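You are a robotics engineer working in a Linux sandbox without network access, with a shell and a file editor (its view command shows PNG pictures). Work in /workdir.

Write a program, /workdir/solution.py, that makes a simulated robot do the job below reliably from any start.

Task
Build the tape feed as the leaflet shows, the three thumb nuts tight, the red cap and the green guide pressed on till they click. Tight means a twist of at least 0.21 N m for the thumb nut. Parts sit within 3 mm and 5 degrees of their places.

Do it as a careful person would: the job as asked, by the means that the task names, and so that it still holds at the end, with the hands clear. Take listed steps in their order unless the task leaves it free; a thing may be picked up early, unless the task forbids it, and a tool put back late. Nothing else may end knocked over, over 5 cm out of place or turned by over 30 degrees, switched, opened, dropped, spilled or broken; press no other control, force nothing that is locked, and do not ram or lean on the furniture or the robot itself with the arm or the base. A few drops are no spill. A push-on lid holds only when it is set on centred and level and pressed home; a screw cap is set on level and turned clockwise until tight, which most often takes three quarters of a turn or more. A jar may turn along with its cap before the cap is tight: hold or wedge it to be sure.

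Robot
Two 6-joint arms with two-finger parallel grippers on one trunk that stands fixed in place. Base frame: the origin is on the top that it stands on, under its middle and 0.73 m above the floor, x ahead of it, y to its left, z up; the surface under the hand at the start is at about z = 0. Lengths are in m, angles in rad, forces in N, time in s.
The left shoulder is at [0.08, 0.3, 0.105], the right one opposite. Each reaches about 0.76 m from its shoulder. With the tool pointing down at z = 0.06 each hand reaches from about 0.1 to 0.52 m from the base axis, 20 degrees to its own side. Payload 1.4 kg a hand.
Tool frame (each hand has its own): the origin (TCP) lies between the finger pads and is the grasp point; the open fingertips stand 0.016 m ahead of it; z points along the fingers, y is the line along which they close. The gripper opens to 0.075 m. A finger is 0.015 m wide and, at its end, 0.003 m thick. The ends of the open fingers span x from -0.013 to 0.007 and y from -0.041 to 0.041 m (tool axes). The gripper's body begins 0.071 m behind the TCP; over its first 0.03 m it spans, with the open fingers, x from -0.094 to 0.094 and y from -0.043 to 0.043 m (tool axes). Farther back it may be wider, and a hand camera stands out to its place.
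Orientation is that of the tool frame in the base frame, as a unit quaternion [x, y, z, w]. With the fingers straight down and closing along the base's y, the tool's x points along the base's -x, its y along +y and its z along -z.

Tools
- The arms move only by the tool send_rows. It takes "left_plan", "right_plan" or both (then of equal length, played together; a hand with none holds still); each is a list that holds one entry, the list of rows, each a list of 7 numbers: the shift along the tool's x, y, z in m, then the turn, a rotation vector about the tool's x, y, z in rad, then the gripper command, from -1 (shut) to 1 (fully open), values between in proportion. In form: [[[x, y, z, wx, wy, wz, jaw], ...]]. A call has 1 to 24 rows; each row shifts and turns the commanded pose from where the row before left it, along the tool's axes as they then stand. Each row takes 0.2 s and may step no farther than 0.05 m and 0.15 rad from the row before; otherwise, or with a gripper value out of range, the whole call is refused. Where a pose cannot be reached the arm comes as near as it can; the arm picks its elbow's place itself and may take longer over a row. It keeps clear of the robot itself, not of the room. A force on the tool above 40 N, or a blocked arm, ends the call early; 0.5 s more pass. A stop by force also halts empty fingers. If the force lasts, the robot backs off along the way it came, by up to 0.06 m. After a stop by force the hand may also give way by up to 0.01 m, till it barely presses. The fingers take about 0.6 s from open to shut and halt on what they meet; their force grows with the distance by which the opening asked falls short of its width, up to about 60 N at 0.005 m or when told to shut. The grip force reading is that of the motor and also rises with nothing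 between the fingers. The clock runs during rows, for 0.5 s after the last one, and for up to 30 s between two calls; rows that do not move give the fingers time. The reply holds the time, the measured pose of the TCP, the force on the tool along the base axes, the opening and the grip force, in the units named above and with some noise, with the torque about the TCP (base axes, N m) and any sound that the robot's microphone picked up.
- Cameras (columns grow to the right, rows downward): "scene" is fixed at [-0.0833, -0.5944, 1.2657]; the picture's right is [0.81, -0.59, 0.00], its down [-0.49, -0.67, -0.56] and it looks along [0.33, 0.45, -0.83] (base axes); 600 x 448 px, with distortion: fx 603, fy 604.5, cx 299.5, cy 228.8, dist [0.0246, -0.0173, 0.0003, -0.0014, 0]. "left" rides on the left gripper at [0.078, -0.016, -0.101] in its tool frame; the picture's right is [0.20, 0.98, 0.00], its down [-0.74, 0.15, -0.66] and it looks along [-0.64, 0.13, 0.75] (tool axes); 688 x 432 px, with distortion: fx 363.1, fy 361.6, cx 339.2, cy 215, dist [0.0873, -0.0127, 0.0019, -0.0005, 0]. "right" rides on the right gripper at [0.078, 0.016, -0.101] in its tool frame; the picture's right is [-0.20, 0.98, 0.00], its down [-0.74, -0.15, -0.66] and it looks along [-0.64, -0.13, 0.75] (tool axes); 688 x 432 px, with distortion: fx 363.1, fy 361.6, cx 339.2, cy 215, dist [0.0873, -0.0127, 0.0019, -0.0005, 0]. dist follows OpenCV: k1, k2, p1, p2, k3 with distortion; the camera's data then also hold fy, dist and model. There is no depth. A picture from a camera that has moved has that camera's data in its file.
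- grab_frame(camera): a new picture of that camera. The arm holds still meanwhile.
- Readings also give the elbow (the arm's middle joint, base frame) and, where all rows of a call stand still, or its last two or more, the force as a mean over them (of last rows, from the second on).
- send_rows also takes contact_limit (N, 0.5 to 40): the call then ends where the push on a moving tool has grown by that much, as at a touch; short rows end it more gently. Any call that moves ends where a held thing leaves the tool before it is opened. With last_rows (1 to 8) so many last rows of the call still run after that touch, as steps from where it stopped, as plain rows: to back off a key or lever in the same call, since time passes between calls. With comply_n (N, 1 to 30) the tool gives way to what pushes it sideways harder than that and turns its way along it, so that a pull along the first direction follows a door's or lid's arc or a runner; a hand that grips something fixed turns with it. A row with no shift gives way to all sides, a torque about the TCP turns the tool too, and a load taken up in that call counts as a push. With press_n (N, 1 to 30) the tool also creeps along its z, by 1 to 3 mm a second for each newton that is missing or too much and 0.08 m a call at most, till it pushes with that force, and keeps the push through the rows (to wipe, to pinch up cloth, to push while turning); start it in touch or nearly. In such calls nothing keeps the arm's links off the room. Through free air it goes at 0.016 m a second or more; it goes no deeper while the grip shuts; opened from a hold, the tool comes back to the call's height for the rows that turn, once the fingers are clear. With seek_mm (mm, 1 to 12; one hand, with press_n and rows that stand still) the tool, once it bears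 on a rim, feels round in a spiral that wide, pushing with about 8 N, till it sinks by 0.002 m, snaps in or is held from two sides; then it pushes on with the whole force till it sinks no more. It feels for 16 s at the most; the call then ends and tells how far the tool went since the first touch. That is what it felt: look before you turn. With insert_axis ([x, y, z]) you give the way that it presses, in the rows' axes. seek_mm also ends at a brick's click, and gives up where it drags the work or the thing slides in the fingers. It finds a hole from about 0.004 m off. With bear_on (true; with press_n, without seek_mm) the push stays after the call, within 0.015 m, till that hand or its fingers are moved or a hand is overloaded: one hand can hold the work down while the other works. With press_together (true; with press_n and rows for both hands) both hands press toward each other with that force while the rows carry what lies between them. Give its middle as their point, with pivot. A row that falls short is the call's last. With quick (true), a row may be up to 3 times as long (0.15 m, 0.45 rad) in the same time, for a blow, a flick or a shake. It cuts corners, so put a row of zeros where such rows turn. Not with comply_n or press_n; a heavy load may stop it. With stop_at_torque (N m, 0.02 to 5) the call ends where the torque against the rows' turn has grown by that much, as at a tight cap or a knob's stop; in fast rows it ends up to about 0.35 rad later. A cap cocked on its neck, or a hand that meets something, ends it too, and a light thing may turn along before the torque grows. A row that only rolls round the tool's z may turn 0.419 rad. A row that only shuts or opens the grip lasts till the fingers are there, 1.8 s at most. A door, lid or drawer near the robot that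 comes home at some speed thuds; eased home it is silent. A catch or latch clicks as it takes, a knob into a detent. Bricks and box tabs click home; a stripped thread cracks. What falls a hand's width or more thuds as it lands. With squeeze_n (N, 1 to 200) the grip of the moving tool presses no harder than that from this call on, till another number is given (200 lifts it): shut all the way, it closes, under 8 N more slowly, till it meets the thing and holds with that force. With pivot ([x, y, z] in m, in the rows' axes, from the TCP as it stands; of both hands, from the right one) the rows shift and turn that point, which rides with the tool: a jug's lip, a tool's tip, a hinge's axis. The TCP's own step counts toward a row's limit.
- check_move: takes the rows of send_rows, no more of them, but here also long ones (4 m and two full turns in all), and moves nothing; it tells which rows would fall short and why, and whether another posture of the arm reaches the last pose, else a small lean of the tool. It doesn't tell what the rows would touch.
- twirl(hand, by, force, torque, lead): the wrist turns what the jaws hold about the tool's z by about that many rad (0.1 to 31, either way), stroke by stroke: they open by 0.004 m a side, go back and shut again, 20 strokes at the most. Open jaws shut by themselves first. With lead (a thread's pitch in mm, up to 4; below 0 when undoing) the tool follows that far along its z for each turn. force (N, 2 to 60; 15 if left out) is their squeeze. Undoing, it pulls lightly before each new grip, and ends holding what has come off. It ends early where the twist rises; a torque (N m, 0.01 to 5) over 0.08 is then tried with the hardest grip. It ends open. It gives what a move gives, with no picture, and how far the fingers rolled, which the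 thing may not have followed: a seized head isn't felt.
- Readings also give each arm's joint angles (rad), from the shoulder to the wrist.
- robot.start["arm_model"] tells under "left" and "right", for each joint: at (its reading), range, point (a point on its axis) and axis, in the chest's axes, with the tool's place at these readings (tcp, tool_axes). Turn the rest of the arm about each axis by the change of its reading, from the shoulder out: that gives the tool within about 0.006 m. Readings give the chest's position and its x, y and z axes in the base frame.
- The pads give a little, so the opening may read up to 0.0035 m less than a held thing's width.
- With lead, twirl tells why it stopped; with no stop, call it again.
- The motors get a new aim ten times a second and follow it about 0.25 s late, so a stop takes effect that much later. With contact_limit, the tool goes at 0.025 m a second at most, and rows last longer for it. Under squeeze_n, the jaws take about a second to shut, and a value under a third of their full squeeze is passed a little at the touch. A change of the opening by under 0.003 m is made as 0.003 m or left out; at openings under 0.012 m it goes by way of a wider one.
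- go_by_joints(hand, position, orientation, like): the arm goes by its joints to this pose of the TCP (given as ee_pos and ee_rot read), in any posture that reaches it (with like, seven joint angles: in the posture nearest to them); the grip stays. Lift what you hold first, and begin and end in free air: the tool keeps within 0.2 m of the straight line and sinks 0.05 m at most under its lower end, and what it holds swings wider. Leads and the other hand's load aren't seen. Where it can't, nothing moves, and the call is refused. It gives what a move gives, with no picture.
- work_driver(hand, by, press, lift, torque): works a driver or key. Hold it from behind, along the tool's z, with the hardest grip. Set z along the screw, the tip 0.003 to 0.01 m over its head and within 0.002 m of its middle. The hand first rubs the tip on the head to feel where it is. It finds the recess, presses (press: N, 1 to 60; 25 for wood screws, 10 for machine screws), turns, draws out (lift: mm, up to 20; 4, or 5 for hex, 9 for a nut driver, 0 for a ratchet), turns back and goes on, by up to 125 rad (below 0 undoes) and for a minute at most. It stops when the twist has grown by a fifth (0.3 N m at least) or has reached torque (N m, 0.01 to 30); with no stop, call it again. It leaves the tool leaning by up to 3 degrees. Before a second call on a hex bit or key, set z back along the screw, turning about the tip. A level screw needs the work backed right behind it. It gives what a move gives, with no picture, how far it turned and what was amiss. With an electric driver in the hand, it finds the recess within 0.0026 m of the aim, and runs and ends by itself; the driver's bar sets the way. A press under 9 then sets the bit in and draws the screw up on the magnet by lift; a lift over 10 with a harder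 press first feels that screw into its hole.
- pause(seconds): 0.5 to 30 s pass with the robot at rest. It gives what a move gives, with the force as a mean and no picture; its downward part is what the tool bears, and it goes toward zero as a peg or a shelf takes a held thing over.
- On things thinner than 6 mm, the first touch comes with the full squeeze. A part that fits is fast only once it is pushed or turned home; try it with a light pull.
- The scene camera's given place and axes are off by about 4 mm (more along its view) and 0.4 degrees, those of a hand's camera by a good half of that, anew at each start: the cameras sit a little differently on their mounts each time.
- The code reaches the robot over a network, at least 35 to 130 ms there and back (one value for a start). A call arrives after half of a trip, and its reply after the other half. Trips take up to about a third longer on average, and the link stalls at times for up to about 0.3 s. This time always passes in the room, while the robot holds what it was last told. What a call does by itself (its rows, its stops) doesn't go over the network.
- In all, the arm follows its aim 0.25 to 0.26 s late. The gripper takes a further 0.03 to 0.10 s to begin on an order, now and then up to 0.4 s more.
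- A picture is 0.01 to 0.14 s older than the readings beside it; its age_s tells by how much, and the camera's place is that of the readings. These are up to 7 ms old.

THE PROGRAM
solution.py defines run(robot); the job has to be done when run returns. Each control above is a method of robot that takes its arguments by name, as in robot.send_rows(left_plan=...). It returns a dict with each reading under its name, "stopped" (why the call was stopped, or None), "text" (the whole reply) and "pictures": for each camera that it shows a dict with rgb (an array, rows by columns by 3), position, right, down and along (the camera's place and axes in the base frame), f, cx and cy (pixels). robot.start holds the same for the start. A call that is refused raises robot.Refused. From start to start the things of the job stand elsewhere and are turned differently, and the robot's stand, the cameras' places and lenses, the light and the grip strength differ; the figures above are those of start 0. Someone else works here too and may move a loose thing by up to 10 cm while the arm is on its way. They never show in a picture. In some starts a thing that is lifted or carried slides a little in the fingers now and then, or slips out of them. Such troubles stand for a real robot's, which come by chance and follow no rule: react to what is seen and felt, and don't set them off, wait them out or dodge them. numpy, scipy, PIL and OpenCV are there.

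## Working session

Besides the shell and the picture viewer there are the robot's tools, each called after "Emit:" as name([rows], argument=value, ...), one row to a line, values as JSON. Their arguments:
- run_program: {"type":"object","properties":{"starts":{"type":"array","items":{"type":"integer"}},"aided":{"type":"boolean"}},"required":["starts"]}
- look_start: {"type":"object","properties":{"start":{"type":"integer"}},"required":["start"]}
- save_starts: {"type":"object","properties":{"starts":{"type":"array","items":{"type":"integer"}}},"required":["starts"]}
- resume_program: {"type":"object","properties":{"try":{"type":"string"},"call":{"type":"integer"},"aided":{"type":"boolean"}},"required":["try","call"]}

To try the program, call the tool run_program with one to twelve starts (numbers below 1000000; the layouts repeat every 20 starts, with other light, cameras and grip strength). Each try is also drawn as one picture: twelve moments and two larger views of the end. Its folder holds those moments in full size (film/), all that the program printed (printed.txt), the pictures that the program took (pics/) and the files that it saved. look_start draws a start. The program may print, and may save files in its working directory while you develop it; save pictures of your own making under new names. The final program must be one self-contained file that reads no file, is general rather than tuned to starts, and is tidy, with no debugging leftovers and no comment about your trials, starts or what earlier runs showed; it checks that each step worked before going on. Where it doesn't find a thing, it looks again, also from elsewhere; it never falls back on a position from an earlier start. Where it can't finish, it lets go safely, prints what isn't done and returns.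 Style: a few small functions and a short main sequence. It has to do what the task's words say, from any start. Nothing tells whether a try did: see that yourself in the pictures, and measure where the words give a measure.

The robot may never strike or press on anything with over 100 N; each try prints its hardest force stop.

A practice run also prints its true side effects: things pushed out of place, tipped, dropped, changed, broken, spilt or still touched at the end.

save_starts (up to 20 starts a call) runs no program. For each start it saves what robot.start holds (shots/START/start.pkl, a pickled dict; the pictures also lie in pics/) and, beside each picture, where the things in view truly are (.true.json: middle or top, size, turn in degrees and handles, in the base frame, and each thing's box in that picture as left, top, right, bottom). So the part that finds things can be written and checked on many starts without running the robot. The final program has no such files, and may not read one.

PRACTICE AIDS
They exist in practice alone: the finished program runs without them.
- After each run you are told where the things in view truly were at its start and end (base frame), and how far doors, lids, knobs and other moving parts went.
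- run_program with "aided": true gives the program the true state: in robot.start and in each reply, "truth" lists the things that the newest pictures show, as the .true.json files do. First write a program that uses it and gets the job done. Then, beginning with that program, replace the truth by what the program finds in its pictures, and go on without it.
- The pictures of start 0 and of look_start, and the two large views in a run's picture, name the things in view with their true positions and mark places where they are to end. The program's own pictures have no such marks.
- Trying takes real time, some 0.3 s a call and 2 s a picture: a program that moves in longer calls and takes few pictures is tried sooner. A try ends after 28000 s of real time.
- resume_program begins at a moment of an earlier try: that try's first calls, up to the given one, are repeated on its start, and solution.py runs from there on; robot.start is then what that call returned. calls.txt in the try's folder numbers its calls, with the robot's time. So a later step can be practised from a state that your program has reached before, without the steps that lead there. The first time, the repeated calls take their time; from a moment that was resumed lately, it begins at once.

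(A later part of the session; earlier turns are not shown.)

View /workdir/runs/002_start1/pics/000_scene.png

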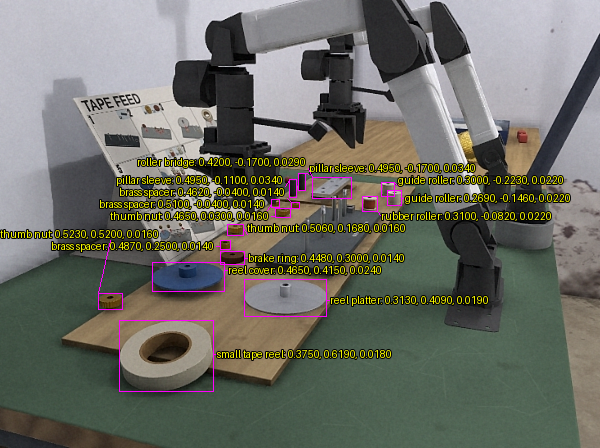

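```bash
cd /workdir; mkdir -p tmp; cat > tmp/mont.py <<'E'
import cv2, numpy as np, sys
for g in range(4):
    ims=[cv2.imread(f'shots/{s}/pics/000_scene.png') for s in range(g*6,min(20,g*6+6))]
    for i,im in enumerate(ims):
        print(im.shape)
        im=cv2.resize(im,(600,448)); cv2.putText(im,str(g*6+i),(5,25),0,1,(0,0,255),2); ims[i]=im
    while len(ims)<6: ims.append(np.zeros_like(ims[0]))
    cv2.imwrite(f'tmp/m{g}.png',np.vstack([np.hstack(ims[:3]),np.hstack(ims[3:])]))
E
python3 tmp/mont.py; python3 - <<'E'
import json,pickle
for s in range(20):
    d=json.load(open(f'/workdir/shots/{s}/pics/000_scene.true.json'))
    st=pickle.load(open(f'/workdir/shots/{s}/start.pkl','rb'))
    print('---',s, st['pictures']['scene']['position'], st['pictures']['scene']['f'], st['pictures']['left']['f'], st['pictures']['left']['rgb'].shape, st['left_ee_pos'], st['right_ee_pos'])
    for t in d['things']: print('  ',t['name'],t['centre'],t['size'],t['yaw'],t['tilt'],t['foot_top_z'], {k:v for k,v in t.items() if k not in ('name','centre','size','yaw','tilt','foot_top_z','box')} or '')
E
```

```text
(448, 600, 3)
(448, 600, 3)
(448, 600, 3)
(448, 600, 3)
(448, 600, 3)
(448, 600, 3)
(448, 600, 3)
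(448, 600, 3)
(448, 600, 3)
(448, 600, 3)
(448, 600, 3)
(448, 600, 3)
(448, 600, 3)
(448, 600, 3)
(448, 600, 3)
(448, 600, 3)
(448, 600, 3)
(448, 600, 3)
(448, 600, 3)
(448, 600, 3)
--- 0 [-0.0833 -0.5944  1.2657] 603.0 363.1 (432, 688, 3) [0.396, 0.2958, 0.1151] [0.3978, -0.2967, 0.1205]
   brake ring [0.475, 0.297, 0.014] [0.038, 0.038, 0.01] -73.0 0 [0.009, 0.019] 
   reel platter [0.32, 0.415, 0.019] [0.116, 0.116, 0.019] -90.0 0 [0.009, 0.028] 
   small tape reel [0.362, 0.579, 0.019] [0.1, 0.1, 0.019] -178.0 0 [0.009, 0.028] 
   reel cover [0.465, 0.415, 0.024] [0.104, 0.104, 0.029] -90.0 0 [0.009, 0.038] 
   brass spacer [0.446, -0.04, 0.014] [0.018, 0.018, 0.01] 127.0 0 [0.009, 0.02] 
   guide roller [0.481, -0.354, 0.014] [0.03, 0.029, 0.026] -169.0 90 [-0.004, 0.033] 
   brass spacer [0.488, 0.249, 0.014] [0.018, 0.018, 0.01] -165.0 0 [0.009, 0.02] 
   brass spacer [0.435, 0.115, 0.014] [0.018, 0.018, 0.01] 95.0 0 [0.009, 0.02] 
   guide roller [0.252, -0.081, 0.022] [0.03, 0.029, 0.026] -139.0 0 [0.009, 0.035] 
   pillar sleeve [0.224, -0.153, 0.007] [0.016, 0.016, 0.038] -90.0 90 [-0.003, 0.018] 
   pillar sleeve [0.473, -0.116, 0.034] [0.016, 0.016, 0.038] -153.0 0 [0.015, 0.053] 
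   roller bridge [0.42, -0.17, 0.029] [0.168, 0.044, 0.008] -90.0 0 [0.025, 0.033] 
   thumb nut [0.445, 0.055, 0.016] [0.029, 0.029, 0.014] 163.0 0 [0.009, 0.023] 
   thumb nut [0.496, 0.103, 0.016] [0.029, 0.029, 0.014] 152.0 0 [0.009, 0.023] 
   thumb nut [0.484, 0.515, 0.016] [0.029, 0.029, 0.014] -12.0 0 [0.009, 0.023] 
   oil cap [0.325, -0.286, 0.017] [0.016, 0.016, 0.016] 46.0 0 [0.009, 0.025] 
--- 1 [0.0314 1.1403 0.358 ] 603.0 363.1 (432, 688, 3) [0.3962, 0.2959, 0.1156] [0.3964, -0.2959, 0.1214]
   brake ring [0.448, 0.3, 0.014] [0.038, 0.038, 0.01] 87.0 0 [0.009, 0.019] 
   reel platter [0.313, 0.409, 0.019] [0.116, 0.116, 0.019] -166.0 0 [0.009, 0.028] 
   small tape reel [0.375, 0.619, 0.018] [0.1, 0.1, 0.019] 55.0 10 [-0.004, 0.04] 
   reel cover [0.465, 0.415, 0.024] [0.104, 0.104, 0.029] -90.0 0 [0.009, 0.038] 
   brass spacer [0.51, -0.04, 0.014] [0.018, 0.018, 0.01] 155.0 0 [0.009, 0.02] 
   guide roller [0.3, -0.223, 0.022] [0.03, 0.029, 0.026] -7.0 0 [0.009, 0.035] 
   brass spacer [0.487, 0.25, 0.014] [0.018, 0.018, 0.01] -27.0 0 [0.009, 0.02] 
   rubber roller [0.31, -0.082, 0.022] [0.03, 0.029, 0.026] -19.0 0 [0.009, 0.035] 
   brass spacer [0.462, -0.04, 0.014] [0.018, 0.018, 0.01] 122.0 0 [0.009, 0.02] 
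   guide roller [0.269, -0.146, 0.022] [0.03, 0.029, 0.026] 19.0 0 [0.009, 0.035] 
   pillar sleeve [0.495, -0.11, 0.034] [0.016, 0.016, 0.038] -90.0 0 [0.015, 0.053] 
   pillar sleeve [0.495, -0.17, 0.034] [0.016, 0.016, 0.038] -90.0 0 [0.015, 0.053] 
   roller bridge [0.42, -0.17, 0.029] [0.168, 0.044, 0.008] -90.0 0 [0.025, 0.033] 
   thumb nut [0.465, 0.03, 0.016] [0.029, 0.029, 0.014] -90.0 0 [0.009, 0.023] 
   thumb nut [0.506, 0.168, 0.016] [0.029, 0.029, 0.014] -9.0 0 [0.009, 0.023] 
   thumb nut [0.523, 0.52, 0.016] [0.029, 0.029, 0.014] -159.0 0 [0.009, 0.023] 
--- 2 [-0.1638 -0.3422  0.8792] 564.1 363.1 (432, 688, 3) [0.3966, 0.2958, 0.1151] [0.3968, -0.2958, 0.1207]
   brake ring [0.451, 0.261, 0.014] [0.038, 0.038, 0.01] -147.0 0 [0.009, 0.019] 
   reel platter [0.258, 0.384, 0.019] [0.116, 0.116, 0.019] -96.0 0 [0.009, 0.028] 
   small tape reel [0.434, 0.548, 0.019] [0.1, 0.1, 0.019] 127.0 0 [0.009, 0.028] 
   reel cover [0.435, 0.37, 0.024] [0.104, 0.104, 0.029] 149.0 0 [0.009, 0.038] 
   brass spacer [0.475, 0.098, 0.014] [0.018, 0.018, 0.01] 171.0 0 [0.009, 0.02] 
   guide roller [0.301, -0.32, 0.022] [0.03, 0.029, 0.026] -114.0 0 [0.009, 0.035] 
   brass spacer [0.512, 0.051, 0.014] [0.018, 0.018, 0.01] -16.0 0 [0.009, 0.02] 
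   rubber roller [0.323, -0.13, 0.022] [0.03, 0.029, 0.026] -15.0 0 [0.009, 0.035] 
   brass spacer [0.502, 0.172, 0.014] [0.018, 0.018, 0.01] 61.0 0 [0.009, 0.02] 
   guide roller [0.259, -0.13, 0.022] [0.03, 0.029, 0.026] -17.0 0 [0.009, 0.035] 
   pillar sleeve [0.351, -0.202, 0.028] [0.016, 0.016, 0.038] 162.0 0 [0.009, 0.047] 
   pillar sleeve [0.369, -0.166, 0.028] [0.016, 0.016, 0.038] 53.0 0 [0.009, 0.047] 
   roller bridge [0.42, -0.22, 0.029] [0.168, 0.044, 0.008] -90.0 0 [0.025, 0.033] 
   thumb nut [0.443, -0.013, 0.016] [0.029, 0.029, 0.014] -144.0 0 [0.009, 0.023] 
   thumb nut [0.439, -0.11, 0.016] [0.029, 0.029, 0.014] 142.0 0 [0.009, 0.023] 
   oil cap [0.371, -0.305, 0.017] [0.016, 0.016, 0.016] -9.0 0 [0.009, 0.025] 
--- 3 [-0.5073  1.2508  0.5436] 603.0 363.1 (432, 688, 3) [0.3978, 0.2957, 0.1141] [0.3972, -0.2964, 0.1208]
   brake ring [0.443, 0.318, 0.014] [0.038, 0.038, 0.01] 149.0 0 [0.009, 0.019] 
   reel platter [0.211, 0.456, 0.019] [0.116, 0.116, 0.019] -69.0 0 [0.009, 0.028] 
   small tape reel [0.19, 0.665, 0.016] [0.1, 0.1, 0.019] -177.0 7 [-0.003, 0.034] 
   reel cover [0.415, 0.465, 0.024] [0.104, 0.104, 0.029] -90.0 0 [0.009, 0.038] 
   brass spacer [0.375, 0.101, 0.014] [0.018, 0.018, 0.01] 9.0 0 [0.009, 0.02] 
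   guide roller [0.318, -0.19, 0.022] [0.03, 0.029, 0.026] -90.0 0 [0.009, 0.035] 
   brass spacer [0.442, 0.215, 0.014] [0.018, 0.018, 0.01] -63.0 0 [0.009, 0.02] 
   rubber roller [0.204, -0.096, 0.022] [0.03, 0.029, 0.026] -175.0 0 [0.009, 0.035] 
   brass spacer [0.461, 0.069, 0.014] [0.018, 0.018, 0.01] -117.0 0 [0.009, 0.02] 
   guide roller [0.285, -0.115, 0.022] [0.03, 0.029, 0.026] -90.0 0 [0.009, 0.035] 
   roller bridge [0.37, -0.12, 0.029] [0.168, 0.044, 0.008] -90.0 0 [0.025, 0.033] 
   thumb nut [0.391, 0.052, 0.016] [0.029, 0.029, 0.014] -84.0 0 [0.009, 0.023] 
   thumb nut [0.208, 0.567, 0.016] [0.029, 0.029, 0.014] -135.0 0 [0.009, 0.023] 
   oil cap [0.487, -0.083, 0.008] [0.016, 0.016, 0.016] -87.0 0 [0.0, 0.016] 
   tape guide [0.206, -0.259, 0.018] [0.018, 0.026, 0.036] -177.0 90 [0.009, 0.027] 
   tape feed board [0.338, 0.195, 0.014] [0.94, 0.275, 0.027] -90.0 0 [0.0, 0.027] 
--- 4 [-0.2845 -0.4388  0.6603] 586.1 363.1 (432, 688, 3) [0.3961, 0.2956, 0.1316] [0.3991, -0.2959, 0.1269]
   brake ring [0.494, 0.272, 0.014] [0.038, 0.038, 0.01] 44.0 0 [0.009, 0.019] 
   reel platter [0.32, 0.415, 0.019] [0.116, 0.116, 0.019] -90.0 0 [0.009, 0.028] 
   small tape reel [0.417, 0.605, 0.019] [0.1, 0.1, 0.019] 51.0 0 [0.009, 0.028] 
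   reel cover [0.491, 0.446, 0.024] [0.104, 0.104, 0.029] 60.0 0 [0.009, 0.038] 
   brass spacer [0.509, 0.139, 0.014] [0.018, 0.018, 0.01] -20.0 0 [0.009, 0.02] 
   guide roller [0.336, -0.315, 0.022] [0.03, 0.029, 0.026] -13.0 0 [0.009, 0.035] 
   brass spacer [0.433, 0.322, 0.014] [0.018, 0.018, 0.01] 136.0 0 [0.009, 0.02] 
   rubber roller [0.233, -0.059, 0.017] [0.03, 0.029, 0.026] 137.0 19 [-0.002, 0.036] 
   brass spacer [0.434, 0.101, 0.014] [0.018, 0.018, 0.01] 28.0 0 [0.009, 0.02] 
   guide roller [0.273, -0.166, 0.022] [0.03, 0.029, 0.026] 18.0 0 [0.009, 0.035] 
   pillar sleeve [0.334, -0.086, 0.028] [0.016, 0.016, 0.038] -62.0 0 [0.009, 0.047] 
   pillar sleeve [0.495, -0.17, 0.034] [0.016, 0.016, 0.038] -90.0 0 [0.015, 0.053] 
   roller bridge [0.42, -0.17, 0.029] [0.168, 0.044, 0.008] -90.0 0 [0.025, 0.033] 
   thumb nut [0.504, 0.034, 0.016] [0.029, 0.029, 0.014] -30.0 0 [0.009, 0.023] 
   thumb nut [0.468, 0.185, 0.016] [0.029, 0.029, 0.014] -136.0 0 [0.009, 0.023] 
   tape guide [0.406, -0.308, 0.018] [0.018, 0.026, 0.036] 18.0 90 [0.009, 0.027] 
--- 5 [0.026  0.3152 1.1335] 530.4 363.1 (432, 688, 3) [0.3974, 0.2957, 0.1047] [0.3985, -0.296, 0.1202]
   brake ring [0.434, 0.206, 0.014] [0.038, 0.038, 0.01] -164.0 0 [0.009, 0.019] 
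   reel platter [0.27, 0.365, 0.019] [0.116, 0.116, 0.019] -90.0 0 [0.009, 0.028] 
   small tape reel [0.386, 0.526, 0.019] [0.1, 0.1, 0.019] 172.0 0 [0.009, 0.028] 
   reel cover [0.415, 0.365, 0.024] [0.104, 0.104, 0.029] -90.0 0 [0.009, 0.038] 
   brass spacer [0.384, 0.157, 0.014] [0.018, 0.018, 0.01] -55.0 0 [0.009, 0.02] 
   guide roller [0.173, -0.294, 0.014] [0.03, 0.029, 0.026] 86.0 90 [-0.004, 0.033] 
   brass spacer [0.441, 0.117, 0.014] [0.018, 0.018, 0.01] -5.0 0 [0.009, 0.02] 
   rubber roller [0.22, -0.163, 0.022] [0.03, 0.029, 0.026] 128.0 0 [0.009, 0.035] 
   brass spacer [0.403, 0.286, 0.014] [0.018, 0.018, 0.01] -156.0 0 [0.009, 0.02] 
   guide roller [0.211, -0.106, 0.022] [0.03, 0.029, 0.026] -96.0 0 [0.009, 0.035] 
   pillar sleeve [0.303, -0.181, 0.028] [0.016, 0.016, 0.038] -91.0 0 [0.009, 0.047] 
   pillar sleeve [0.44, -0.137, 0.034] [0.016, 0.016, 0.038] -20.0 0 [0.015, 0.053] 
   roller bridge [0.37, -0.22, 0.029] [0.168, 0.044, 0.008] -90.0 0 [0.025, 0.033] 
   thumb nut [0.445, -0.01, 0.016] [0.029, 0.029, 0.014] 29.0 0 [0.009, 0.023] 
   thumb nut [0.389, -0.093, 0.016] [0.029, 0.029, 0.014] -57.0 0 [0.009, 0.023] 
   thumb nut [0.19, 0.488, 0.009] [0.029, 0.029, 0.014] 164.0 13 [-0.002, 0.02] 
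--- 6 [-0.5521 -0.9326  1.1881] 603.0 363.1 (432, 688, 3) [0.3947, 0.2961, 0.1149] [0.397, -0.2959, 0.1206]
   brake ring [0.465, 0.309, 0.014] [0.038, 0.038, 0.01] 170.0 0 [0.009, 0.019] 
   reel platter [0.32, 0.415, 0.019] [0.116, 0.116, 0.019] -90.0 0 [0.009, 0.028] 
   small tape reel [0.443, 0.561, 0.019] [0.1, 0.1, 0.019] 30.0 0 [0.009, 0.028] 
   reel cover [0.465, 0.415, 0.024] [0.104, 0.104, 0.029] -90.0 0 [0.009, 0.038] 
   brass spacer [0.492, 0.182, 0.014] [0.018, 0.018, 0.01] 65.0 0 [0.009, 0.02] 
   guide roller [0.416, -0.298, 0.022] [0.03, 0.029, 0.026] -84.0 0 [0.009, 0.035] 
   brass spacer [0.443, 0.154, 0.014] [0.018, 0.018, 0.01] 180.0 0 [0.009, 0.02] 
   rubber roller [0.335, -0.095, 0.022] [0.03, 0.029, 0.026] -90.0 0 [0.009, 0.035] 
   brass spacer [0.467, 0.069, 0.014] [0.018, 0.018, 0.01] -90.0 0 [0.009, 0.02] 
   guide roller [0.277, -0.085, 0.022] [0.03, 0.029, 0.026] -125.0 0 [0.009, 0.035] 
   pillar sleeve [0.485, -0.179, 0.034] [0.016, 0.016, 0.038] 59.0 0 [0.015, 0.053] 
   pillar sleeve [0.374, -0.156, 0.028] [0.016, 0.016, 0.038] 57.0 0 [0.009, 0.047] 
   roller bridge [0.42, -0.17, 0.029] [0.168, 0.044, 0.008] -90.0 0 [0.025, 0.033] 
   thumb nut [0.483, 0.135, 0.016] [0.029, 0.029, 0.014] -1.0 0 [0.009, 0.023] 
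   oil cap [0.343, -0.274, 0.017] [0.016, 0.016, 0.016] 124.0 0 [0.009, 0.025] 
   tape guide [0.313, -0.199, 0.018] [0.018, 0.026, 0.036] 65.0 90 [0.009, 0.027] 
--- 7 [-0.1369 -0.4702  0.8309] 493.0 363.1 (432, 688, 3) [0.3945, 0.2963, 0.1198] [0.3965, -0.2959, 0.1247]
   brake ring [0.504, 0.275, 0.014] [0.038, 0.038, 0.01] 178.0 0 [0.009, 0.019] 
   reel platter [0.334, 0.401, 0.019] [0.116, 0.116, 0.019] 89.0 0 [0.009, 0.028] 
   small tape reel [0.32, 0.625, 0.017] [0.1, 0.1, 0.019] -10.0 9 [-0.001, 0.035] 
   reel cover [0.465, 0.415, 0.024] [0.104, 0.104, 0.029] -90.0 0 [0.009, 0.038] 
   brass spacer [0.498, 0.054, 0.014] [0.018, 0.018, 0.01] -131.0 0 [0.009, 0.02] 
   brass spacer [0.434, 0.207, 0.014] [0.018, 0.018, 0.01] 0.0 0 [0.009, 0.02] 
   rubber roller [0.262, -0.162, 0.022] [0.03, 0.029, 0.026] -180.0 0 [0.009, 0.035] 
   brass spacer [0.446, 0.173, 0.014] [0.018, 0.018, 0.01] -162.0 0 [0.009, 0.02] 
   guide roller [0.256, -0.097, 0.022] [0.03, 0.029, 0.026] 52.0 0 [0.009, 0.035] 
   pillar sleeve [0.235, 0.054, 0.019] [0.016, 0.016, 0.038] 157.0 0 [0.0, 0.038] 
   roller bridge [0.42, -0.17, 0.029] [0.168, 0.044, 0.008] -90.0 0 [0.025, 0.033] 
   thumb nut [0.441, -0.011, 0.016] [0.029, 0.029, 0.014] 79.0 0 [0.009, 0.023] 
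   thumb nut [0.508, 0.131, 0.016] [0.029, 0.029, 0.014] 176.0 0 [0.009, 0.023] 
   thumb nut [0.336, 0.526, 0.016] [0.029, 0.029, 0.014] 117.0 0 [0.009, 0.023] 
   oil cap [0.205, -0.315, 0.008] [0.016, 0.016, 0.016] 99.0 90 [-0.001, 0.017] 
   tape guide [0.494, -0.305, 0.018] [0.018, 0.026, 0.036] 163.0 90 [0.009, 0.027] 
--- 8 [0.0249 0.2352 1.1309] 589.0 363.1 (432, 688, 3) [0.3975, 0.2956, 0.1152] [0.3972, -0.2962, 0.1205]
   brake ring [0.43, 0.237, 0.014] [0.038, 0.038, 0.01] 50.0 0 [0.009, 0.019] 
   reel platter [0.27, 0.365, 0.019] [0.116, 0.116, 0.019] -90.0 0 [0.009, 0.028] 
   small tape reel [0.251, 0.567, 0.018] [0.1, 0.1, 0.019] 90.0 10 [0.0, 0.037] 
   reel cover [0.417, 0.377, 0.024] [0.104, 0.104, 0.029] 83.0 0 [0.009, 0.038] 
   brass spacer [0.456, 0.124, 0.014] [0.018, 0.018, 0.01] -13.0 0 [0.009, 0.02] 
   guide roller [0.228, -0.298, 0.022] [0.03, 0.029, 0.026] 123.0 0 [0.009, 0.035] 
   brass spacer [0.395, -0.069, 0.014] [0.018, 0.018, 0.01] -165.0 0 [0.009, 0.02] 
   rubber roller [0.24, -0.18, 0.022] [0.03, 0.029, 0.026] -10.0 0 [0.009, 0.035] 
   brass spacer [0.46, 0.169, 0.014] [0.018, 0.018, 0.01] 135.0 0 [0.009, 0.02] 
   guide roller [0.311, -0.161, 0.022] [0.03, 0.029, 0.026] 93.0 0 [0.009, 0.035] 
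   pillar sleeve [0.452, -0.137, 0.034] [0.016, 0.016, 0.038] 23.0 0 [0.015, 0.053] 
   pillar sleeve [0.186, 0.003, 0.019] [0.016, 0.016, 0.038] 141.0 0 [0.0, 0.038] 
   roller bridge [0.37, -0.22, 0.029] [0.168, 0.044, 0.008] -90.0 0 [0.025, 0.033] 
   thumb nut [0.39, 0.034, 0.016] [0.029, 0.029, 0.014] 12.0 0 [0.009, 0.023] 
   thumb nut [0.315, -0.118, 0.016] [0.029, 0.029, 0.014] -176.0 0 [0.009, 0.023] 
   thumb nut [0.208, 0.482, 0.016] [0.029, 0.029, 0.014] -169.0 0 [0.009, 0.023] 
--- 9 [-0.096   0.3373  1.4255] 603.0 363.1 (432, 688, 3) [0.395, 0.2955, 0.1277] [0.3995, -0.2961, 0.1273]
   brake ring [0.415, 0.225, 0.014] [0.038, 0.038, 0.01] -90.0 0 [0.009, 0.019] 
   reel platter [0.27, 0.365, 0.019] [0.116, 0.116, 0.019] -90.0 0 [0.009, 0.028] 
   small tape reel [0.401, 0.501, 0.019] [0.1, 0.1, 0.019] -98.0 0 [0.009, 0.028] 
   reel cover [0.415, 0.365, 0.024] [0.104, 0.104, 0.029] -90.0 0 [0.009, 0.038] 
   brass spacer [0.433, 0.069, 0.014] [0.018, 0.018, 0.01] 26.0 0 [0.009, 0.02] 
   guide roller [0.171, -0.332, 0.014] [0.03, 0.029, 0.026] 81.0 90 [-0.006, 0.035] 
   brass spacer [0.384, 0.075, 0.014] [0.018, 0.018, 0.01] -127.0 0 [0.009, 0.02] 
   rubber roller [0.285, -0.145, 0.022] [0.03, 0.029, 0.026] -90.0 0 [0.009, 0.035] 
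   brass spacer [0.425, 0.02, 0.014] [0.018, 0.018, 0.01] -146.0 0 [0.009, 0.02] 
   guide roller [0.285, -0.215, 0.022] [0.03, 0.029, 0.026] -90.0 0 [0.009, 0.035] 
   pillar sleeve [0.456, -0.13, 0.034] [0.016, 0.016, 0.038] -174.0 0 [0.015, 0.053] 
   pillar sleeve [0.235, -0.143, 0.028] [0.016, 0.016, 0.038] -114.0 0 [0.009, 0.047] 
   roller bridge [0.37, -0.22, 0.029] [0.168, 0.044, 0.008] -90.0 0 [0.025, 0.033] 
   thumb nut [0.43, -0.026, 0.016] [0.029, 0.029, 0.014] -177.0 0 [0.009, 0.023] 
   thumb nut [0.399, -0.113, 0.016] [0.029, 0.029, 0.014] 99.0 3 [0.009, 0.024] 
   thumb nut [0.189, 0.538, 0.009] [0.029, 0.029, 0.014] 146.0 13 [-0.003, 0.02] 
--- 10 [-0.2476 -0.4623  0.7068] 603.0 363.1 (432, 688, 3) [0.3946, 0.2964, 0.1086] [0.3982, -0.2949, 0.1288]
   brake ring [0.493, 0.321, 0.014] [0.038, 0.038, 0.01] -158.0 0 [0.009, 0.019] 
   reel platter [0.301, 0.424, 0.019] [0.116, 0.116, 0.019] 11.0 0 [0.009, 0.028] 
   small tape reel [0.448, 0.625, 0.017] [0.1, 0.1, 0.019] -105.0 9 [-0.002, 0.036] 
   reel cover [0.502, 0.442, 0.024] [0.104, 0.104, 0.029] 57.0 0 [0.009, 0.038] 
   brass spacer [0.441, 0.103, 0.014] [0.018, 0.018, 0.01] -47.0 0 [0.009, 0.02] 
   guide roller [0.331, -0.339, 0.018] [0.03, 0.029, 0.026] 88.0 22 [0.0, 0.035] 
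   brass spacer [0.505, 0.174, 0.014] [0.018, 0.018, 0.01] 5.0 0 [0.009, 0.02] 
   rubber roller [0.239, -0.148, 0.018] [0.03, 0.029, 0.026] -111.0 25 [-0.002, 0.038] 
   brass spacer [0.494, 0.109, 0.014] [0.018, 0.018, 0.01] -89.0 0 [0.009, 0.02] 
   guide roller [0.335, -0.165, 0.022] [0.03, 0.029, 0.026] -90.0 0 [0.009, 0.035] 
   pillar sleeve [0.325, -0.127, 0.028] [0.016, 0.016, 0.038] 101.0 0 [0.009, 0.047] 
   pillar sleeve [0.288, -0.141, 0.028] [0.016, 0.016, 0.038] -81.0 0 [0.009, 0.047] 
   roller bridge [0.42, -0.17, 0.029] [0.168, 0.044, 0.008] -90.0 0 [0.025, 0.033] 
   thumb nut [0.441, 0.021, 0.016] [0.029, 0.029, 0.014] 85.0 0 [0.009, 0.023] 
   thumb nut [0.497, -0.038, 0.016] [0.029, 0.029, 0.014] -38.0 0 [0.009, 0.023] 
   tape guide [0.45, -0.293, 0.018] [0.018, 0.026, 0.036] 129.0 90 [0.009, 0.027] 
--- 11 [-0.2433 -0.4537  0.7073] 603.0 363.1 (432, 688, 3) [0.397, 0.2959, 0.1152] [0.3965, -0.2962, 0.1209]
   brake ring [0.432, 0.258, 0.014] [0.038, 0.038, 0.01] -89.0 0 [0.009, 0.019] 
   reel platter [0.248, 0.405, 0.018] [0.116, 0.116, 0.019] 77.0 9 [-0.002, 0.038] 
   small tape reel [0.409, 0.598, 0.019] [0.1, 0.1, 0.019] -139.0 0 [0.009, 0.028] 
   reel cover [0.465, 0.415, 0.024] [0.104, 0.104, 0.029] -90.0 0 [0.009, 0.038] 
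   brass spacer [0.434, 0.098, 0.014] [0.018, 0.018, 0.01] 73.0 0 [0.009, 0.02] 
   guide roller [0.405, -0.309, 0.022] [0.03, 0.029, 0.026] 5.0 0 [0.009, 0.035] 
   brass spacer [0.504, 0.201, 0.014] [0.018, 0.018, 0.01] 68.0 0 [0.009, 0.02] 
   rubber roller [0.348, -0.077, 0.022] [0.03, 0.029, 0.026] -37.0 0 [0.009, 0.035] 
   brass spacer [0.401, -0.057, 0.014] [0.018, 0.018, 0.01] 141.0 0 [0.009, 0.02] 
   guide roller [0.279, -0.081, 0.022] [0.03, 0.029, 0.026] 145.0 0 [0.009, 0.035] 
   pillar sleeve [0.485, -0.091, 0.034] [0.016, 0.016, 0.038] -136.0 0 [0.015, 0.053] 
   pillar sleeve [0.28, -0.186, 0.028] [0.016, 0.016, 0.038] 50.0 0 [0.009, 0.047] 
   roller bridge [0.42, -0.17, 0.029] [0.168, 0.044, 0.008] -90.0 0 [0.025, 0.033] 
   thumb nut [0.445, 0.031, 0.016] [0.029, 0.029, 0.014] -172.0 0 [0.009, 0.023] 
   thumb nut [0.497, 0.006, 0.016] [0.029, 0.029, 0.014] -13.0 0 [0.009, 0.023] 
   oil cap [0.284, -0.278, 0.017] [0.016, 0.016, 0.016] -83.0 0 [0.009, 0.025] 
--- 12 [-0.4094 -0.6483  1.0302] 603.0 363.1 (432, 688, 3) [0.3974, 0.2962, 0.1148] [0.3968, -0.296, 0.1207]
   brake ring [0.412, 0.078, 0.014] [0.038, 0.038, 0.01] -61.0 0 [0.009, 0.019] 
   reel platter [0.254, 0.356, 0.019] [0.116, 0.116, 0.019] -96.0 0 [0.009, 0.028] 
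   small tape reel [0.395, 0.497, 0.019] [0.1, 0.1, 0.019] -108.0 0 [0.009, 0.028] 
   reel cover [0.415, 0.365, 0.024] [0.104, 0.104, 0.029] -90.0 0 [0.009, 0.038] 
   brass spacer [0.406, 0.026, 0.014] [0.018, 0.018, 0.01] -27.0 0 [0.009, 0.02] 
   guide roller [0.366, -0.349, 0.022] [0.03, 0.029, 0.026] -29.0 0 [0.009, 0.035] 
   brass spacer [0.434, -0.016, 0.014] [0.018, 0.018, 0.01] 112.0 0 [0.009, 0.02] 
   brass spacer [0.423, 0.269, 0.014] [0.018, 0.018, 0.01] 178.0 0 [0.009, 0.02] 
   guide roller [0.281, -0.148, 0.022] [0.03, 0.029, 0.026] 129.0 0 [0.009, 0.035] 
   pillar sleeve [0.231, -0.171, 0.028] [0.016, 0.016, 0.038] -149.0 0 [0.009, 0.047] 
   pillar sleeve [0.457, -0.131, 0.034] [0.016, 0.016, 0.038] 65.0 0 [0.015, 0.053] 
   roller bridge [0.37, -0.22, 0.029] [0.168, 0.044, 0.008] -90.0 0 [0.025, 0.033] 
   thumb nut [0.39, -0.032, 0.016] [0.029, 0.029, 0.014] -160.0 0 [0.009, 0.023] 
   thumb nut [0.382, -0.092, 0.016] [0.029, 0.029, 0.014] 64.0 0 [0.009, 0.023] 
   oil cap [0.442, -0.331, 0.017] [0.016, 0.016, 0.016] -141.0 0 [0.009, 0.025] 
   tape guide [0.246, -0.278, 0.018] [0.018, 0.026, 0.036] 60.0 90 [0.009, 0.027] 
--- 13 [-0.0667  0.2074  1.0998] 575.4 363.1 (432, 688, 3) [0.3937, 0.2958, 0.1161] [0.3978, -0.2966, 0.1206]
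   brake ring [0.454, 0.274, 0.014] [0.038, 0.038, 0.01] -177.0 0 [0.009, 0.019] 
   reel platter [0.32, 0.365, 0.019] [0.116, 0.116, 0.019] -90.0 0 [0.009, 0.028] 
   small tape reel [0.464, 0.502, 0.019] [0.1, 0.1, 0.019] 79.0 0 [0.009, 0.028] 
   reel cover [0.465, 0.365, 0.024] [0.104, 0.104, 0.029] -90.0 0 [0.009, 0.038] 
   brass spacer [0.482, -0.033, 0.014] [0.018, 0.018, 0.01] 129.0 0 [0.009, 0.02] 
   guide roller [0.287, -0.363, 0.022] [0.03, 0.029, 0.026] 171.0 0 [0.009, 0.035] 
   brass spacer [0.511, 0.183, 0.014] [0.018, 0.018, 0.01] 165.0 0 [0.009, 0.02] 
   rubber roller [0.238, -0.149, 0.018] [0.03, 0.029, 0.026] 100.0 24 [-0.001, 0.037] 
   brass spacer [0.503, 0.05, 0.014] [0.018, 0.018, 0.01] 28.0 0 [0.009, 0.02] 
   guide roller [0.332, -0.234, 0.022] [0.03, 0.029, 0.026] 35.0 0 [0.009, 0.035] 
   pillar sleeve [0.258, -0.24, 0.028] [0.016, 0.016, 0.038] 149.0 0 [0.009, 0.047] 
   pillar sleeve [0.47, -0.182, 0.034] [0.016, 0.016, 0.038] 116.0 0 [0.015, 0.053] 
   roller bridge [0.42, -0.22, 0.029] [0.168, 0.044, 0.008] -90.0 0 [0.025, 0.033] 
   thumb nut [0.314, -0.12, 0.016] [0.029, 0.029, 0.014] -16.0 0 [0.009, 0.023] 
   thumb nut [0.489, 0.118, 0.016] [0.029, 0.029, 0.014] 43.0 0 [0.009, 0.023] 
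   thumb nut [0.297, 0.56, 0.016] [0.029, 0.029, 0.014] 126.0 0 [0.009, 0.023] 
--- 14 [-0.3454 -0.5087  1.1802] 603.0 363.1 (432, 688, 3) [0.3969, 0.2957, 0.115] [0.3971, -0.2957, 0.1208]
   brake ring [0.387, 0.242, 0.014] [0.038, 0.038, 0.01] 112.0 0 [0.009, 0.019] 
   reel platter [0.27, 0.465, 0.019] [0.116, 0.116, 0.019] -90.0 0 [0.009, 0.028] 
   small tape reel [0.338, 0.631, 0.019] [0.1, 0.1, 0.019] -171.0 0 [0.009, 0.028] 
   reel cover [0.415, 0.465, 0.024] [0.104, 0.104, 0.029] -90.0 0 [0.009, 0.038] 
   brass spacer [0.376, 0.126, 0.014] [0.018, 0.018, 0.01] -122.0 0 [0.009, 0.02] 
   guide roller [0.357, -0.268, 0.022] [0.03, 0.029, 0.026] 102.0 0 [0.009, 0.035] 
   brass spacer [0.461, 0.148, 0.014] [0.018, 0.018, 0.01] -118.0 0 [0.009, 0.02] 
   rubber roller [0.285, -0.045, 0.022] [0.03, 0.029, 0.026] -90.0 0 [0.009, 0.035] 
   brass spacer [0.389, 0.178, 0.014] [0.018, 0.018, 0.01] -179.0 0 [0.009, 0.02] 
   guide roller [0.268, -0.125, 0.022] [0.03, 0.029, 0.026] -162.0 0 [0.009, 0.035] 
   pillar sleeve [0.242, -0.002, 0.028] [0.016, 0.016, 0.038] 133.0 0 [0.009, 0.047] 
   pillar sleeve [0.236, -0.072, 0.028] [0.016, 0.016, 0.038] 143.0 0 [0.009, 0.047] 
   roller bridge [0.37, -0.12, 0.029] [0.168, 0.044, 0.008] -90.0 0 [0.025, 0.033] 
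   thumb nut [0.45, 0.069, 0.016] [0.029, 0.029, 0.014] 139.0 0 [0.009, 0.023] 
   thumb nut [0.446, -0.016, 0.016] [0.029, 0.029, 0.014] 2.0 4 [0.009, 0.024] 
   oil cap [0.411, -0.31, 0.009] [0.016, 0.016, 0.016] 36.0 135 [-0.005, 0.023] 
--- 15 [-0.2065  0.8713  0.668 ] 558.5 363.1 (432, 688, 3) [0.398, 0.2957, 0.1114] [0.3975, -0.2959, 0.1205]
   brake ring [0.465, 0.275, 0.014] [0.038, 0.038, 0.01] -90.0 0 [0.009, 0.019] 
   reel platter [0.253, 0.44, 0.019] [0.116, 0.116, 0.019] 114.0 0 [0.009, 0.028] 
   small tape reel [0.453, 0.555, 0.019] [0.1, 0.1, 0.019] -176.0 0 [0.009, 0.028] 
   reel cover [0.465, 0.415, 0.024] [0.104, 0.104, 0.029] -90.0 0 [0.009, 0.038] 
   brass spacer [0.444, 0.147, 0.014] [0.018, 0.018, 0.01] -85.0 0 [0.009, 0.02] 
   guide roller [0.458, -0.309, 0.022] [0.03, 0.029, 0.026] -121.0 0 [0.009, 0.035] 
   brass spacer [0.49, 0.143, 0.014] [0.018, 0.018, 0.01] 86.0 0 [0.009, 0.02] 
   rubber roller [0.26, -0.121, 0.022] [0.03, 0.029, 0.026] -134.0 0 [0.009, 0.035] 
   brass spacer [0.466, 0.228, 0.014] [0.018, 0.018, 0.01] -70.0 0 [0.009, 0.02] 
   guide roller [0.335, -0.165, 0.022] [0.03, 0.029, 0.026] -90.0 0 [0.009, 0.035] 
   pillar sleeve [0.353, -0.103, 0.028] [0.016, 0.016, 0.038] -162.0 0 [0.009, 0.047] 
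   pillar sleeve [0.219, -0.169, 0.007] [0.016, 0.016, 0.038] -84.0 90 [-0.003, 0.018] 
   roller bridge [0.42, -0.17, 0.029] [0.168, 0.044, 0.008] -90.0 0 [0.025, 0.033] 
   thumb nut [0.445, 0.052, 0.016] [0.029, 0.029, 0.014] 103.0 0 [0.009, 0.023] 
   thumb nut [0.507, 0.182, 0.016] [0.029, 0.029, 0.014] -11.0 0 [0.009, 0.023] 
   thumb nut [0.372, 0.645, 0.007] [0.029, 0.029, 0.014] -60.0 0 [0.0, 0.014] 
--- 16 [ 0.0335 -0.1355  1.1027] 603.0 363.1 (432, 688, 3) [0.3958, 0.2957, 0.1154] [0.3976, -0.296, 0.1209]
   brake ring [0.458, 0.056, 0.014] [0.038, 0.038, 0.01] 162.0 0 [0.009, 0.019] 
   reel platter [0.29, 0.321, 0.019] [0.116, 0.116, 0.019] -178.0 0 [0.009, 0.028] 
   small tape reel [0.428, 0.45, 0.019] [0.1, 0.1, 0.019] 83.0 0 [0.009, 0.028] 
   reel cover [0.465, 0.315, 0.024] [0.104, 0.104, 0.029] -90.0 0 [0.009, 0.038] 
   brass spacer [0.507, 0.202, 0.014] [0.018, 0.018, 0.01] -35.0 0 [0.009, 0.02] 
   guide roller [0.273, -0.451, 0.014] [0.03, 0.029, 0.026] -176.0 90 [0.0, 0.029] 
   brass spacer [0.478, -0.031, 0.014] [0.018, 0.018, 0.01] -51.0 0 [0.009, 0.02] 
   rubber roller [0.237, -0.154, 0.018] [0.03, 0.029, 0.026] 174.0 22 [0.0, 0.036] 
   brass spacer [0.455, 0.239, 0.014] [0.018, 0.018, 0.01] -64.0 0 [0.009, 0.02] 
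   guide roller [0.287, -0.216, 0.022] [0.03, 0.029, 0.026] -159.0 0 [0.009, 0.035] 
   pillar sleeve [0.464, -0.248, 0.034] [0.016, 0.016, 0.038] 168.0 0 [0.015, 0.053] 
   pillar sleeve [0.251, -0.276, 0.028] [0.016, 0.016, 0.038] -173.0 0 [0.009, 0.047] 
   roller bridge [0.42, -0.27, 0.029] [0.168, 0.044, 0.008] -90.0 0 [0.025, 0.033] 
   thumb nut [0.412, -0.166, 0.016] [0.029, 0.029, 0.014] -103.0 3 [0.008, 0.025] 
   thumb nut [0.472, -0.109, 0.016] [0.029, 0.029, 0.014] 69.0 0 [0.009, 0.023] 
   thumb nut [0.33, 0.463, 0.016] [0.029, 0.029, 0.014] 66.0 0 [0.009, 0.023] 
--- 17 [0.0954 0.2096 1.1076] 566.5 363.1 (432, 688, 3) [0.3976, 0.2955, 0.1152] [0.3976, -0.2961, 0.1206]
   brake ring [0.46, 0.264, 0.014] [0.038, 0.038, 0.01] -136.0 0 [0.009, 0.019] 
   reel platter [0.264, 0.418, 0.019] [0.116, 0.116, 0.019] -40.0 0 [0.009, 0.028] 
   small tape reel [0.468, 0.51, 0.019] [0.1, 0.1, 0.019] -97.0 0 [0.009, 0.028] 
   reel cover [0.465, 0.365, 0.024] [0.104, 0.104, 0.029] -90.0 0 [0.009, 0.038] 
   brass spacer [0.452, 0.136, 0.014] [0.018, 0.018, 0.01] -36.0 0 [0.009, 0.02] 
   guide roller [0.361, -0.27, 0.022] [0.03, 0.029, 0.026] 56.0 0 [0.009, 0.035] 
   brass spacer [0.509, 0.135, 0.014] [0.018, 0.018, 0.01] 14.0 0 [0.009, 0.02] 
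   rubber roller [0.289, -0.141, 0.022] [0.03, 0.029, 0.026] -17.0 0 [0.009, 0.035] 
   brass spacer [0.489, 0.022, 0.014] [0.018, 0.018, 0.01] 5.0 0 [0.009, 0.02] 
   guide roller [0.351, -0.182, 0.022] [0.03, 0.029, 0.026] 99.0 0 [0.009, 0.035] 
   pillar sleeve [0.477, -0.13, 0.034] [0.016, 0.016, 0.038] -12.0 0 [0.015, 0.053] 
   pillar sleeve [0.235, -0.133, 0.019] [0.016, 0.016, 0.038] -22.0 0 [0.0, 0.038] 
   roller bridge [0.42, -0.22, 0.029] [0.168, 0.044, 0.008] -90.0 0 [0.025, 0.033] 
   thumb nut [0.369, -0.125, 0.016] [0.029, 0.029, 0.014] -179.0 0 [0.009, 0.023] 
   thumb nut [0.436, 0.03, 0.016] [0.029, 0.029, 0.014] 111.0 0 [0.009, 0.023] 
   thumb nut [0.379, 0.509, 0.016] [0.029, 0.029, 0.014] 131.0 0 [0.009, 0.023] 
--- 18 [0.0751 0.336  1.1168] 560.3 363.1 (432, 688, 3) [0.3936, 0.2961, 0.1157] [0.398, -0.2959, 0.1204]
   brake ring [0.493, 0.367, 0.014] [0.038, 0.038, 0.01] 149.0 0 [0.009, 0.019] 
   reel platter [0.237, 0.526, 0.017] [0.116, 0.116, 0.019] -156.0 7 [-0.002, 0.036] 
   small tape reel [0.438, 0.646, 0.019] [0.1, 0.1, 0.019] -86.0 0 [0.009, 0.028] 
   reel cover [0.465, 0.465, 0.024] [0.104, 0.104, 0.029] -90.0 0 [0.009, 0.038] 
   brass spacer [0.429, 0.172, 0.014] [0.018, 0.018, 0.01] 10.0 0 [0.009, 0.02] 
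   guide roller [0.438, -0.261, 0.022] [0.03, 0.029, 0.026] -96.0 0 [0.009, 0.035] 
   brass spacer [0.486, 0.024, 0.014] [0.018, 0.018, 0.01] -137.0 0 [0.009, 0.02] 
   rubber roller [0.234, 0.091, 0.017] [0.03, 0.029, 0.026] -47.0 19 [-0.002, 0.036] 
   brass spacer [0.435, 0.356, 0.014] [0.018, 0.018, 0.01] 168.0 0 [0.009, 0.02] 
   guide roller [0.335, -0.115, 0.022] [0.03, 0.029, 0.026] -90.0 0 [0.009, 0.035] 
   pillar sleeve [0.495, -0.132, 0.034] [0.016, 0.016, 0.038] -143.0 0 [0.015, 0.053] 
   pillar sleeve [0.278, -0.133, 0.028] [0.016, 0.016, 0.038] 180.0 0 [0.009, 0.047] 
   roller bridge [0.42, -0.12, 0.029] [0.168, 0.044, 0.008] -90.0 0 [0.025, 0.033] 
   thumb nut [0.444, 0.274, 0.016] [0.029, 0.029, 0.014] 180.0 0 [0.009, 0.023] 
   thumb nut [0.499, 0.148, 0.016] [0.029, 0.029, 0.014] 55.0 0 [0.009, 0.023] 
   thumb nut [0.283, 0.65, 0.016] [0.029, 0.029, 0.014] -4.0 0 [0.009, 0.023] 
--- 19 [-0.2581 -0.4899  0.6843] 603.0 363.1 (432, 688, 3) [0.3965, 0.296, 0.1253] [0.3993, -0.2967, 0.1271]
   brake ring [0.49, 0.296, 0.014] [0.038, 0.038, 0.01] 60.0 0 [0.009, 0.019] 
   reel platter [0.273, 0.432, 0.019] [0.116, 0.116, 0.019] 86.0 0 [0.009, 0.028] 
   small tape reel [0.358, 0.626, 0.017] [0.1, 0.1, 0.019] -104.0 9 [-0.002, 0.035] 
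   reel cover [0.465, 0.415, 0.024] [0.104, 0.104, 0.029] -90.0 0 [0.009, 0.038] 
   brass spacer [0.503, 0.178, 0.014] [0.018, 0.018, 0.01] -162.0 0 [0.009, 0.02] 
   guide roller [0.341, -0.281, 0.022] [0.03, 0.029, 0.026] 23.0 0 [0.009, 0.035] 
   brass spacer [0.511, 0.002, 0.014] [0.018, 0.018, 0.01] 103.0 0 [0.009, 0.02] 
   rubber roller [0.318, -0.113, 0.022] [0.03, 0.029, 0.026] 136.0 0 [0.009, 0.035] 
   brass spacer [0.454, -0.023, 0.014] [0.018, 0.018, 0.01] -4.0 0 [0.009, 0.02] 
   guide roller [0.271, -0.173, 0.022] [0.03, 0.029, 0.026] 129.0 0 [0.009, 0.035] 
   pillar sleeve [0.375, -0.117, 0.028] [0.016, 0.016, 0.038] 38.0 0 [0.009, 0.047] 
   roller bridge [0.42, -0.17, 0.029] [0.168, 0.044, 0.008] -90.0 0 [0.025, 0.033] 
   thumb nut [0.434, 0.046, 0.016] [0.029, 0.029, 0.014] -26.0 0 [0.009, 0.023] 
   thumb nut [0.47, -0.065, 0.016] [0.029, 0.029, 0.014] 72.0 3 [0.008, 0.024] 
   thumb nut [0.495, 0.541, 0.016] [0.029, 0.029, 0.014] 176.0 0 [0.009, 0.023] 
   oil cap [0.468, -0.262, 0.023] [0.016, 0.016, 0.016] -74.0 0 [0.015, 0.031] 
```

View /workdir/tmp/m0.png

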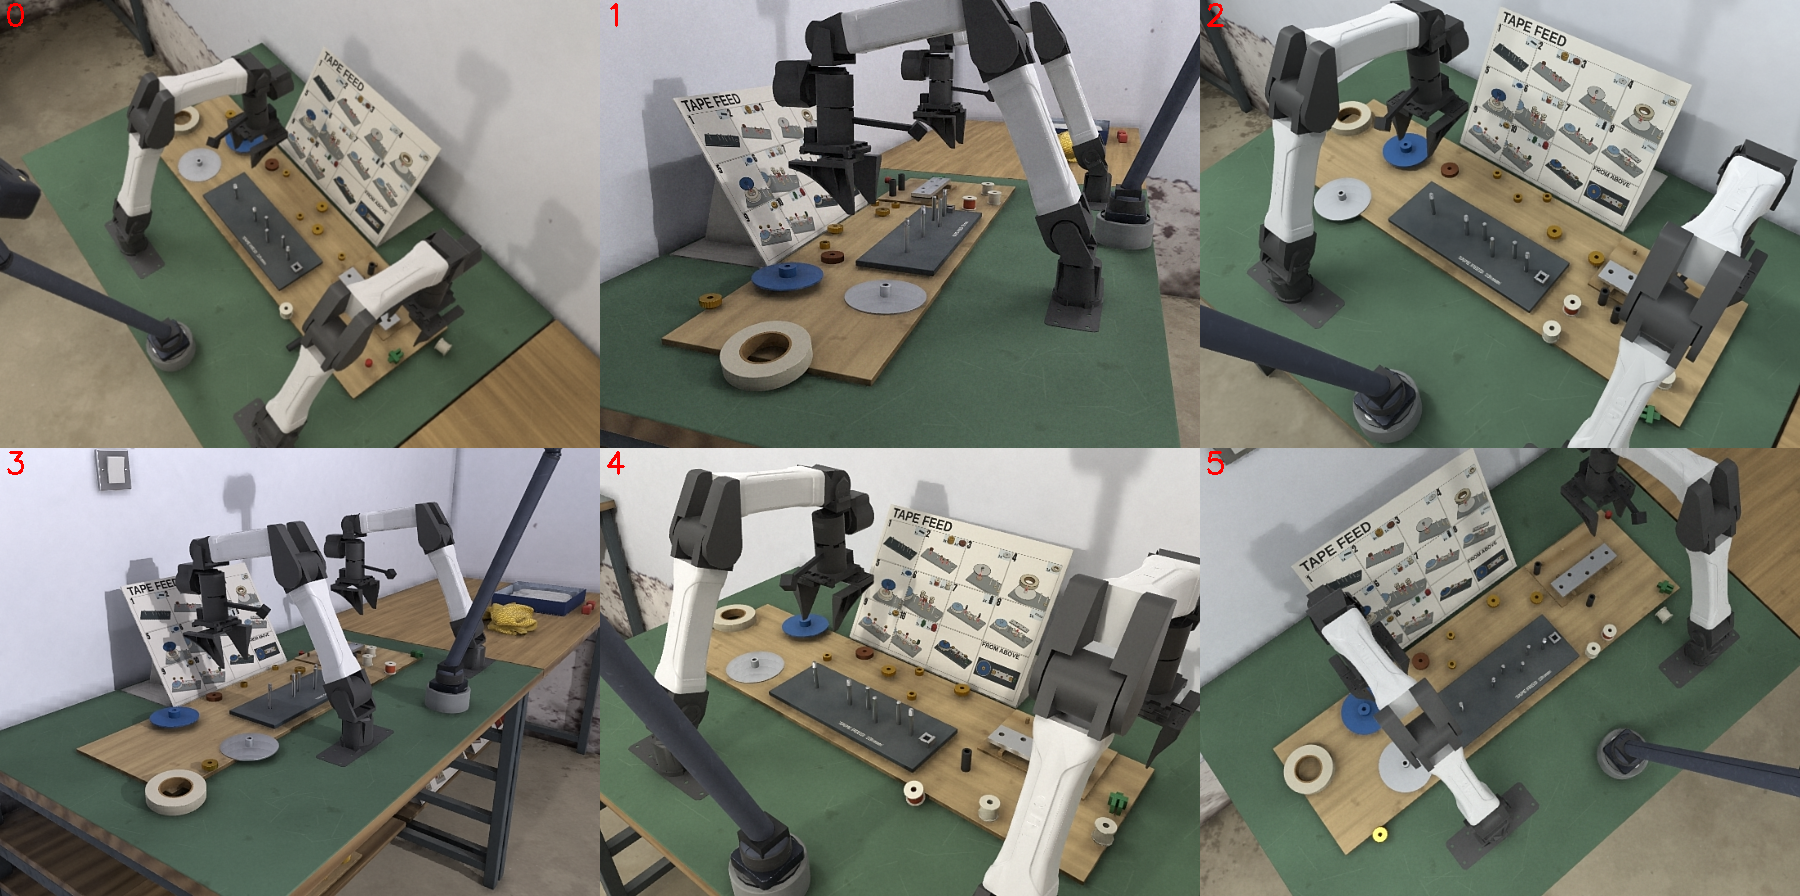

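```bash
cd /workdir
cat > solution.py <<'E'
import numpy as np
from scipy.spatial.transform import Rotation as Rot
DOWN = Rot.from_quat([0,1,0,0])
def show(r,h):
    print(r['t'], r[h+'_ee_pos'], r[h+'_ee_rot'], r[h+'_wrist_force'], r[h+'_joint angles'], r['stopped'], list(r['pictures']) if 'pictures' in r else None)
def run(robot):
    print([k for k in dir(robot) if not k.startswith('__')])
    print(robot.start.get('truth'))
    h='left'
    for pos,pitch,yaw in [((0.42,0.12,0.2),35,0),((0.45,0.2,0.2),45,0),((0.45,0.08,0.2),45,0),((0.45,-0.02,0.2),45,0),((0.45,0.2,0.11),30,0),((0.45,0.08,0.11),30,0),((0.45,-0.02,0.11),30,0),((0.3,0.1,0.15),-20,0)]:
        R=Rot.from_euler('z',yaw,degrees=True)*Rot.from_euler('y',-pitch,degrees=True)*DOWN
        try:
            r=robot.go_by_joints(hand=h,position=list(pos),orientation=list(R.as_quat()))
            show(r,h)
            r=robot.grab_frame(camera=h)
            print(r.keys())
        except robot.Refused as e:
            print('refused',e)
    print(r['text'])
    r=robot.send_rows(left_plan=[[[0,0,0,0,0,0,1]]*2]); show(r,h); print(r['text'])
    for i in range(3):
        r=robot.send_rows(left_plan=[[[0,0,0,0,0,0,1]]*2]); show(r,h)
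    for i in range(6):
        r=robot.send_rows(left_plan=[[[0,0.002,0,0,0,0,1]]]); show(r,h)
    for i in range(6):
        r=robot.send_rows(left_plan=[[[0,-0.002,0,0,0,0,1]]]); show(r,h)
    r=robot.check_move(left_plan=[[[0,0,-0.5,0,0,0,1]]]); print(r)
E
```

```text
(no output)
```

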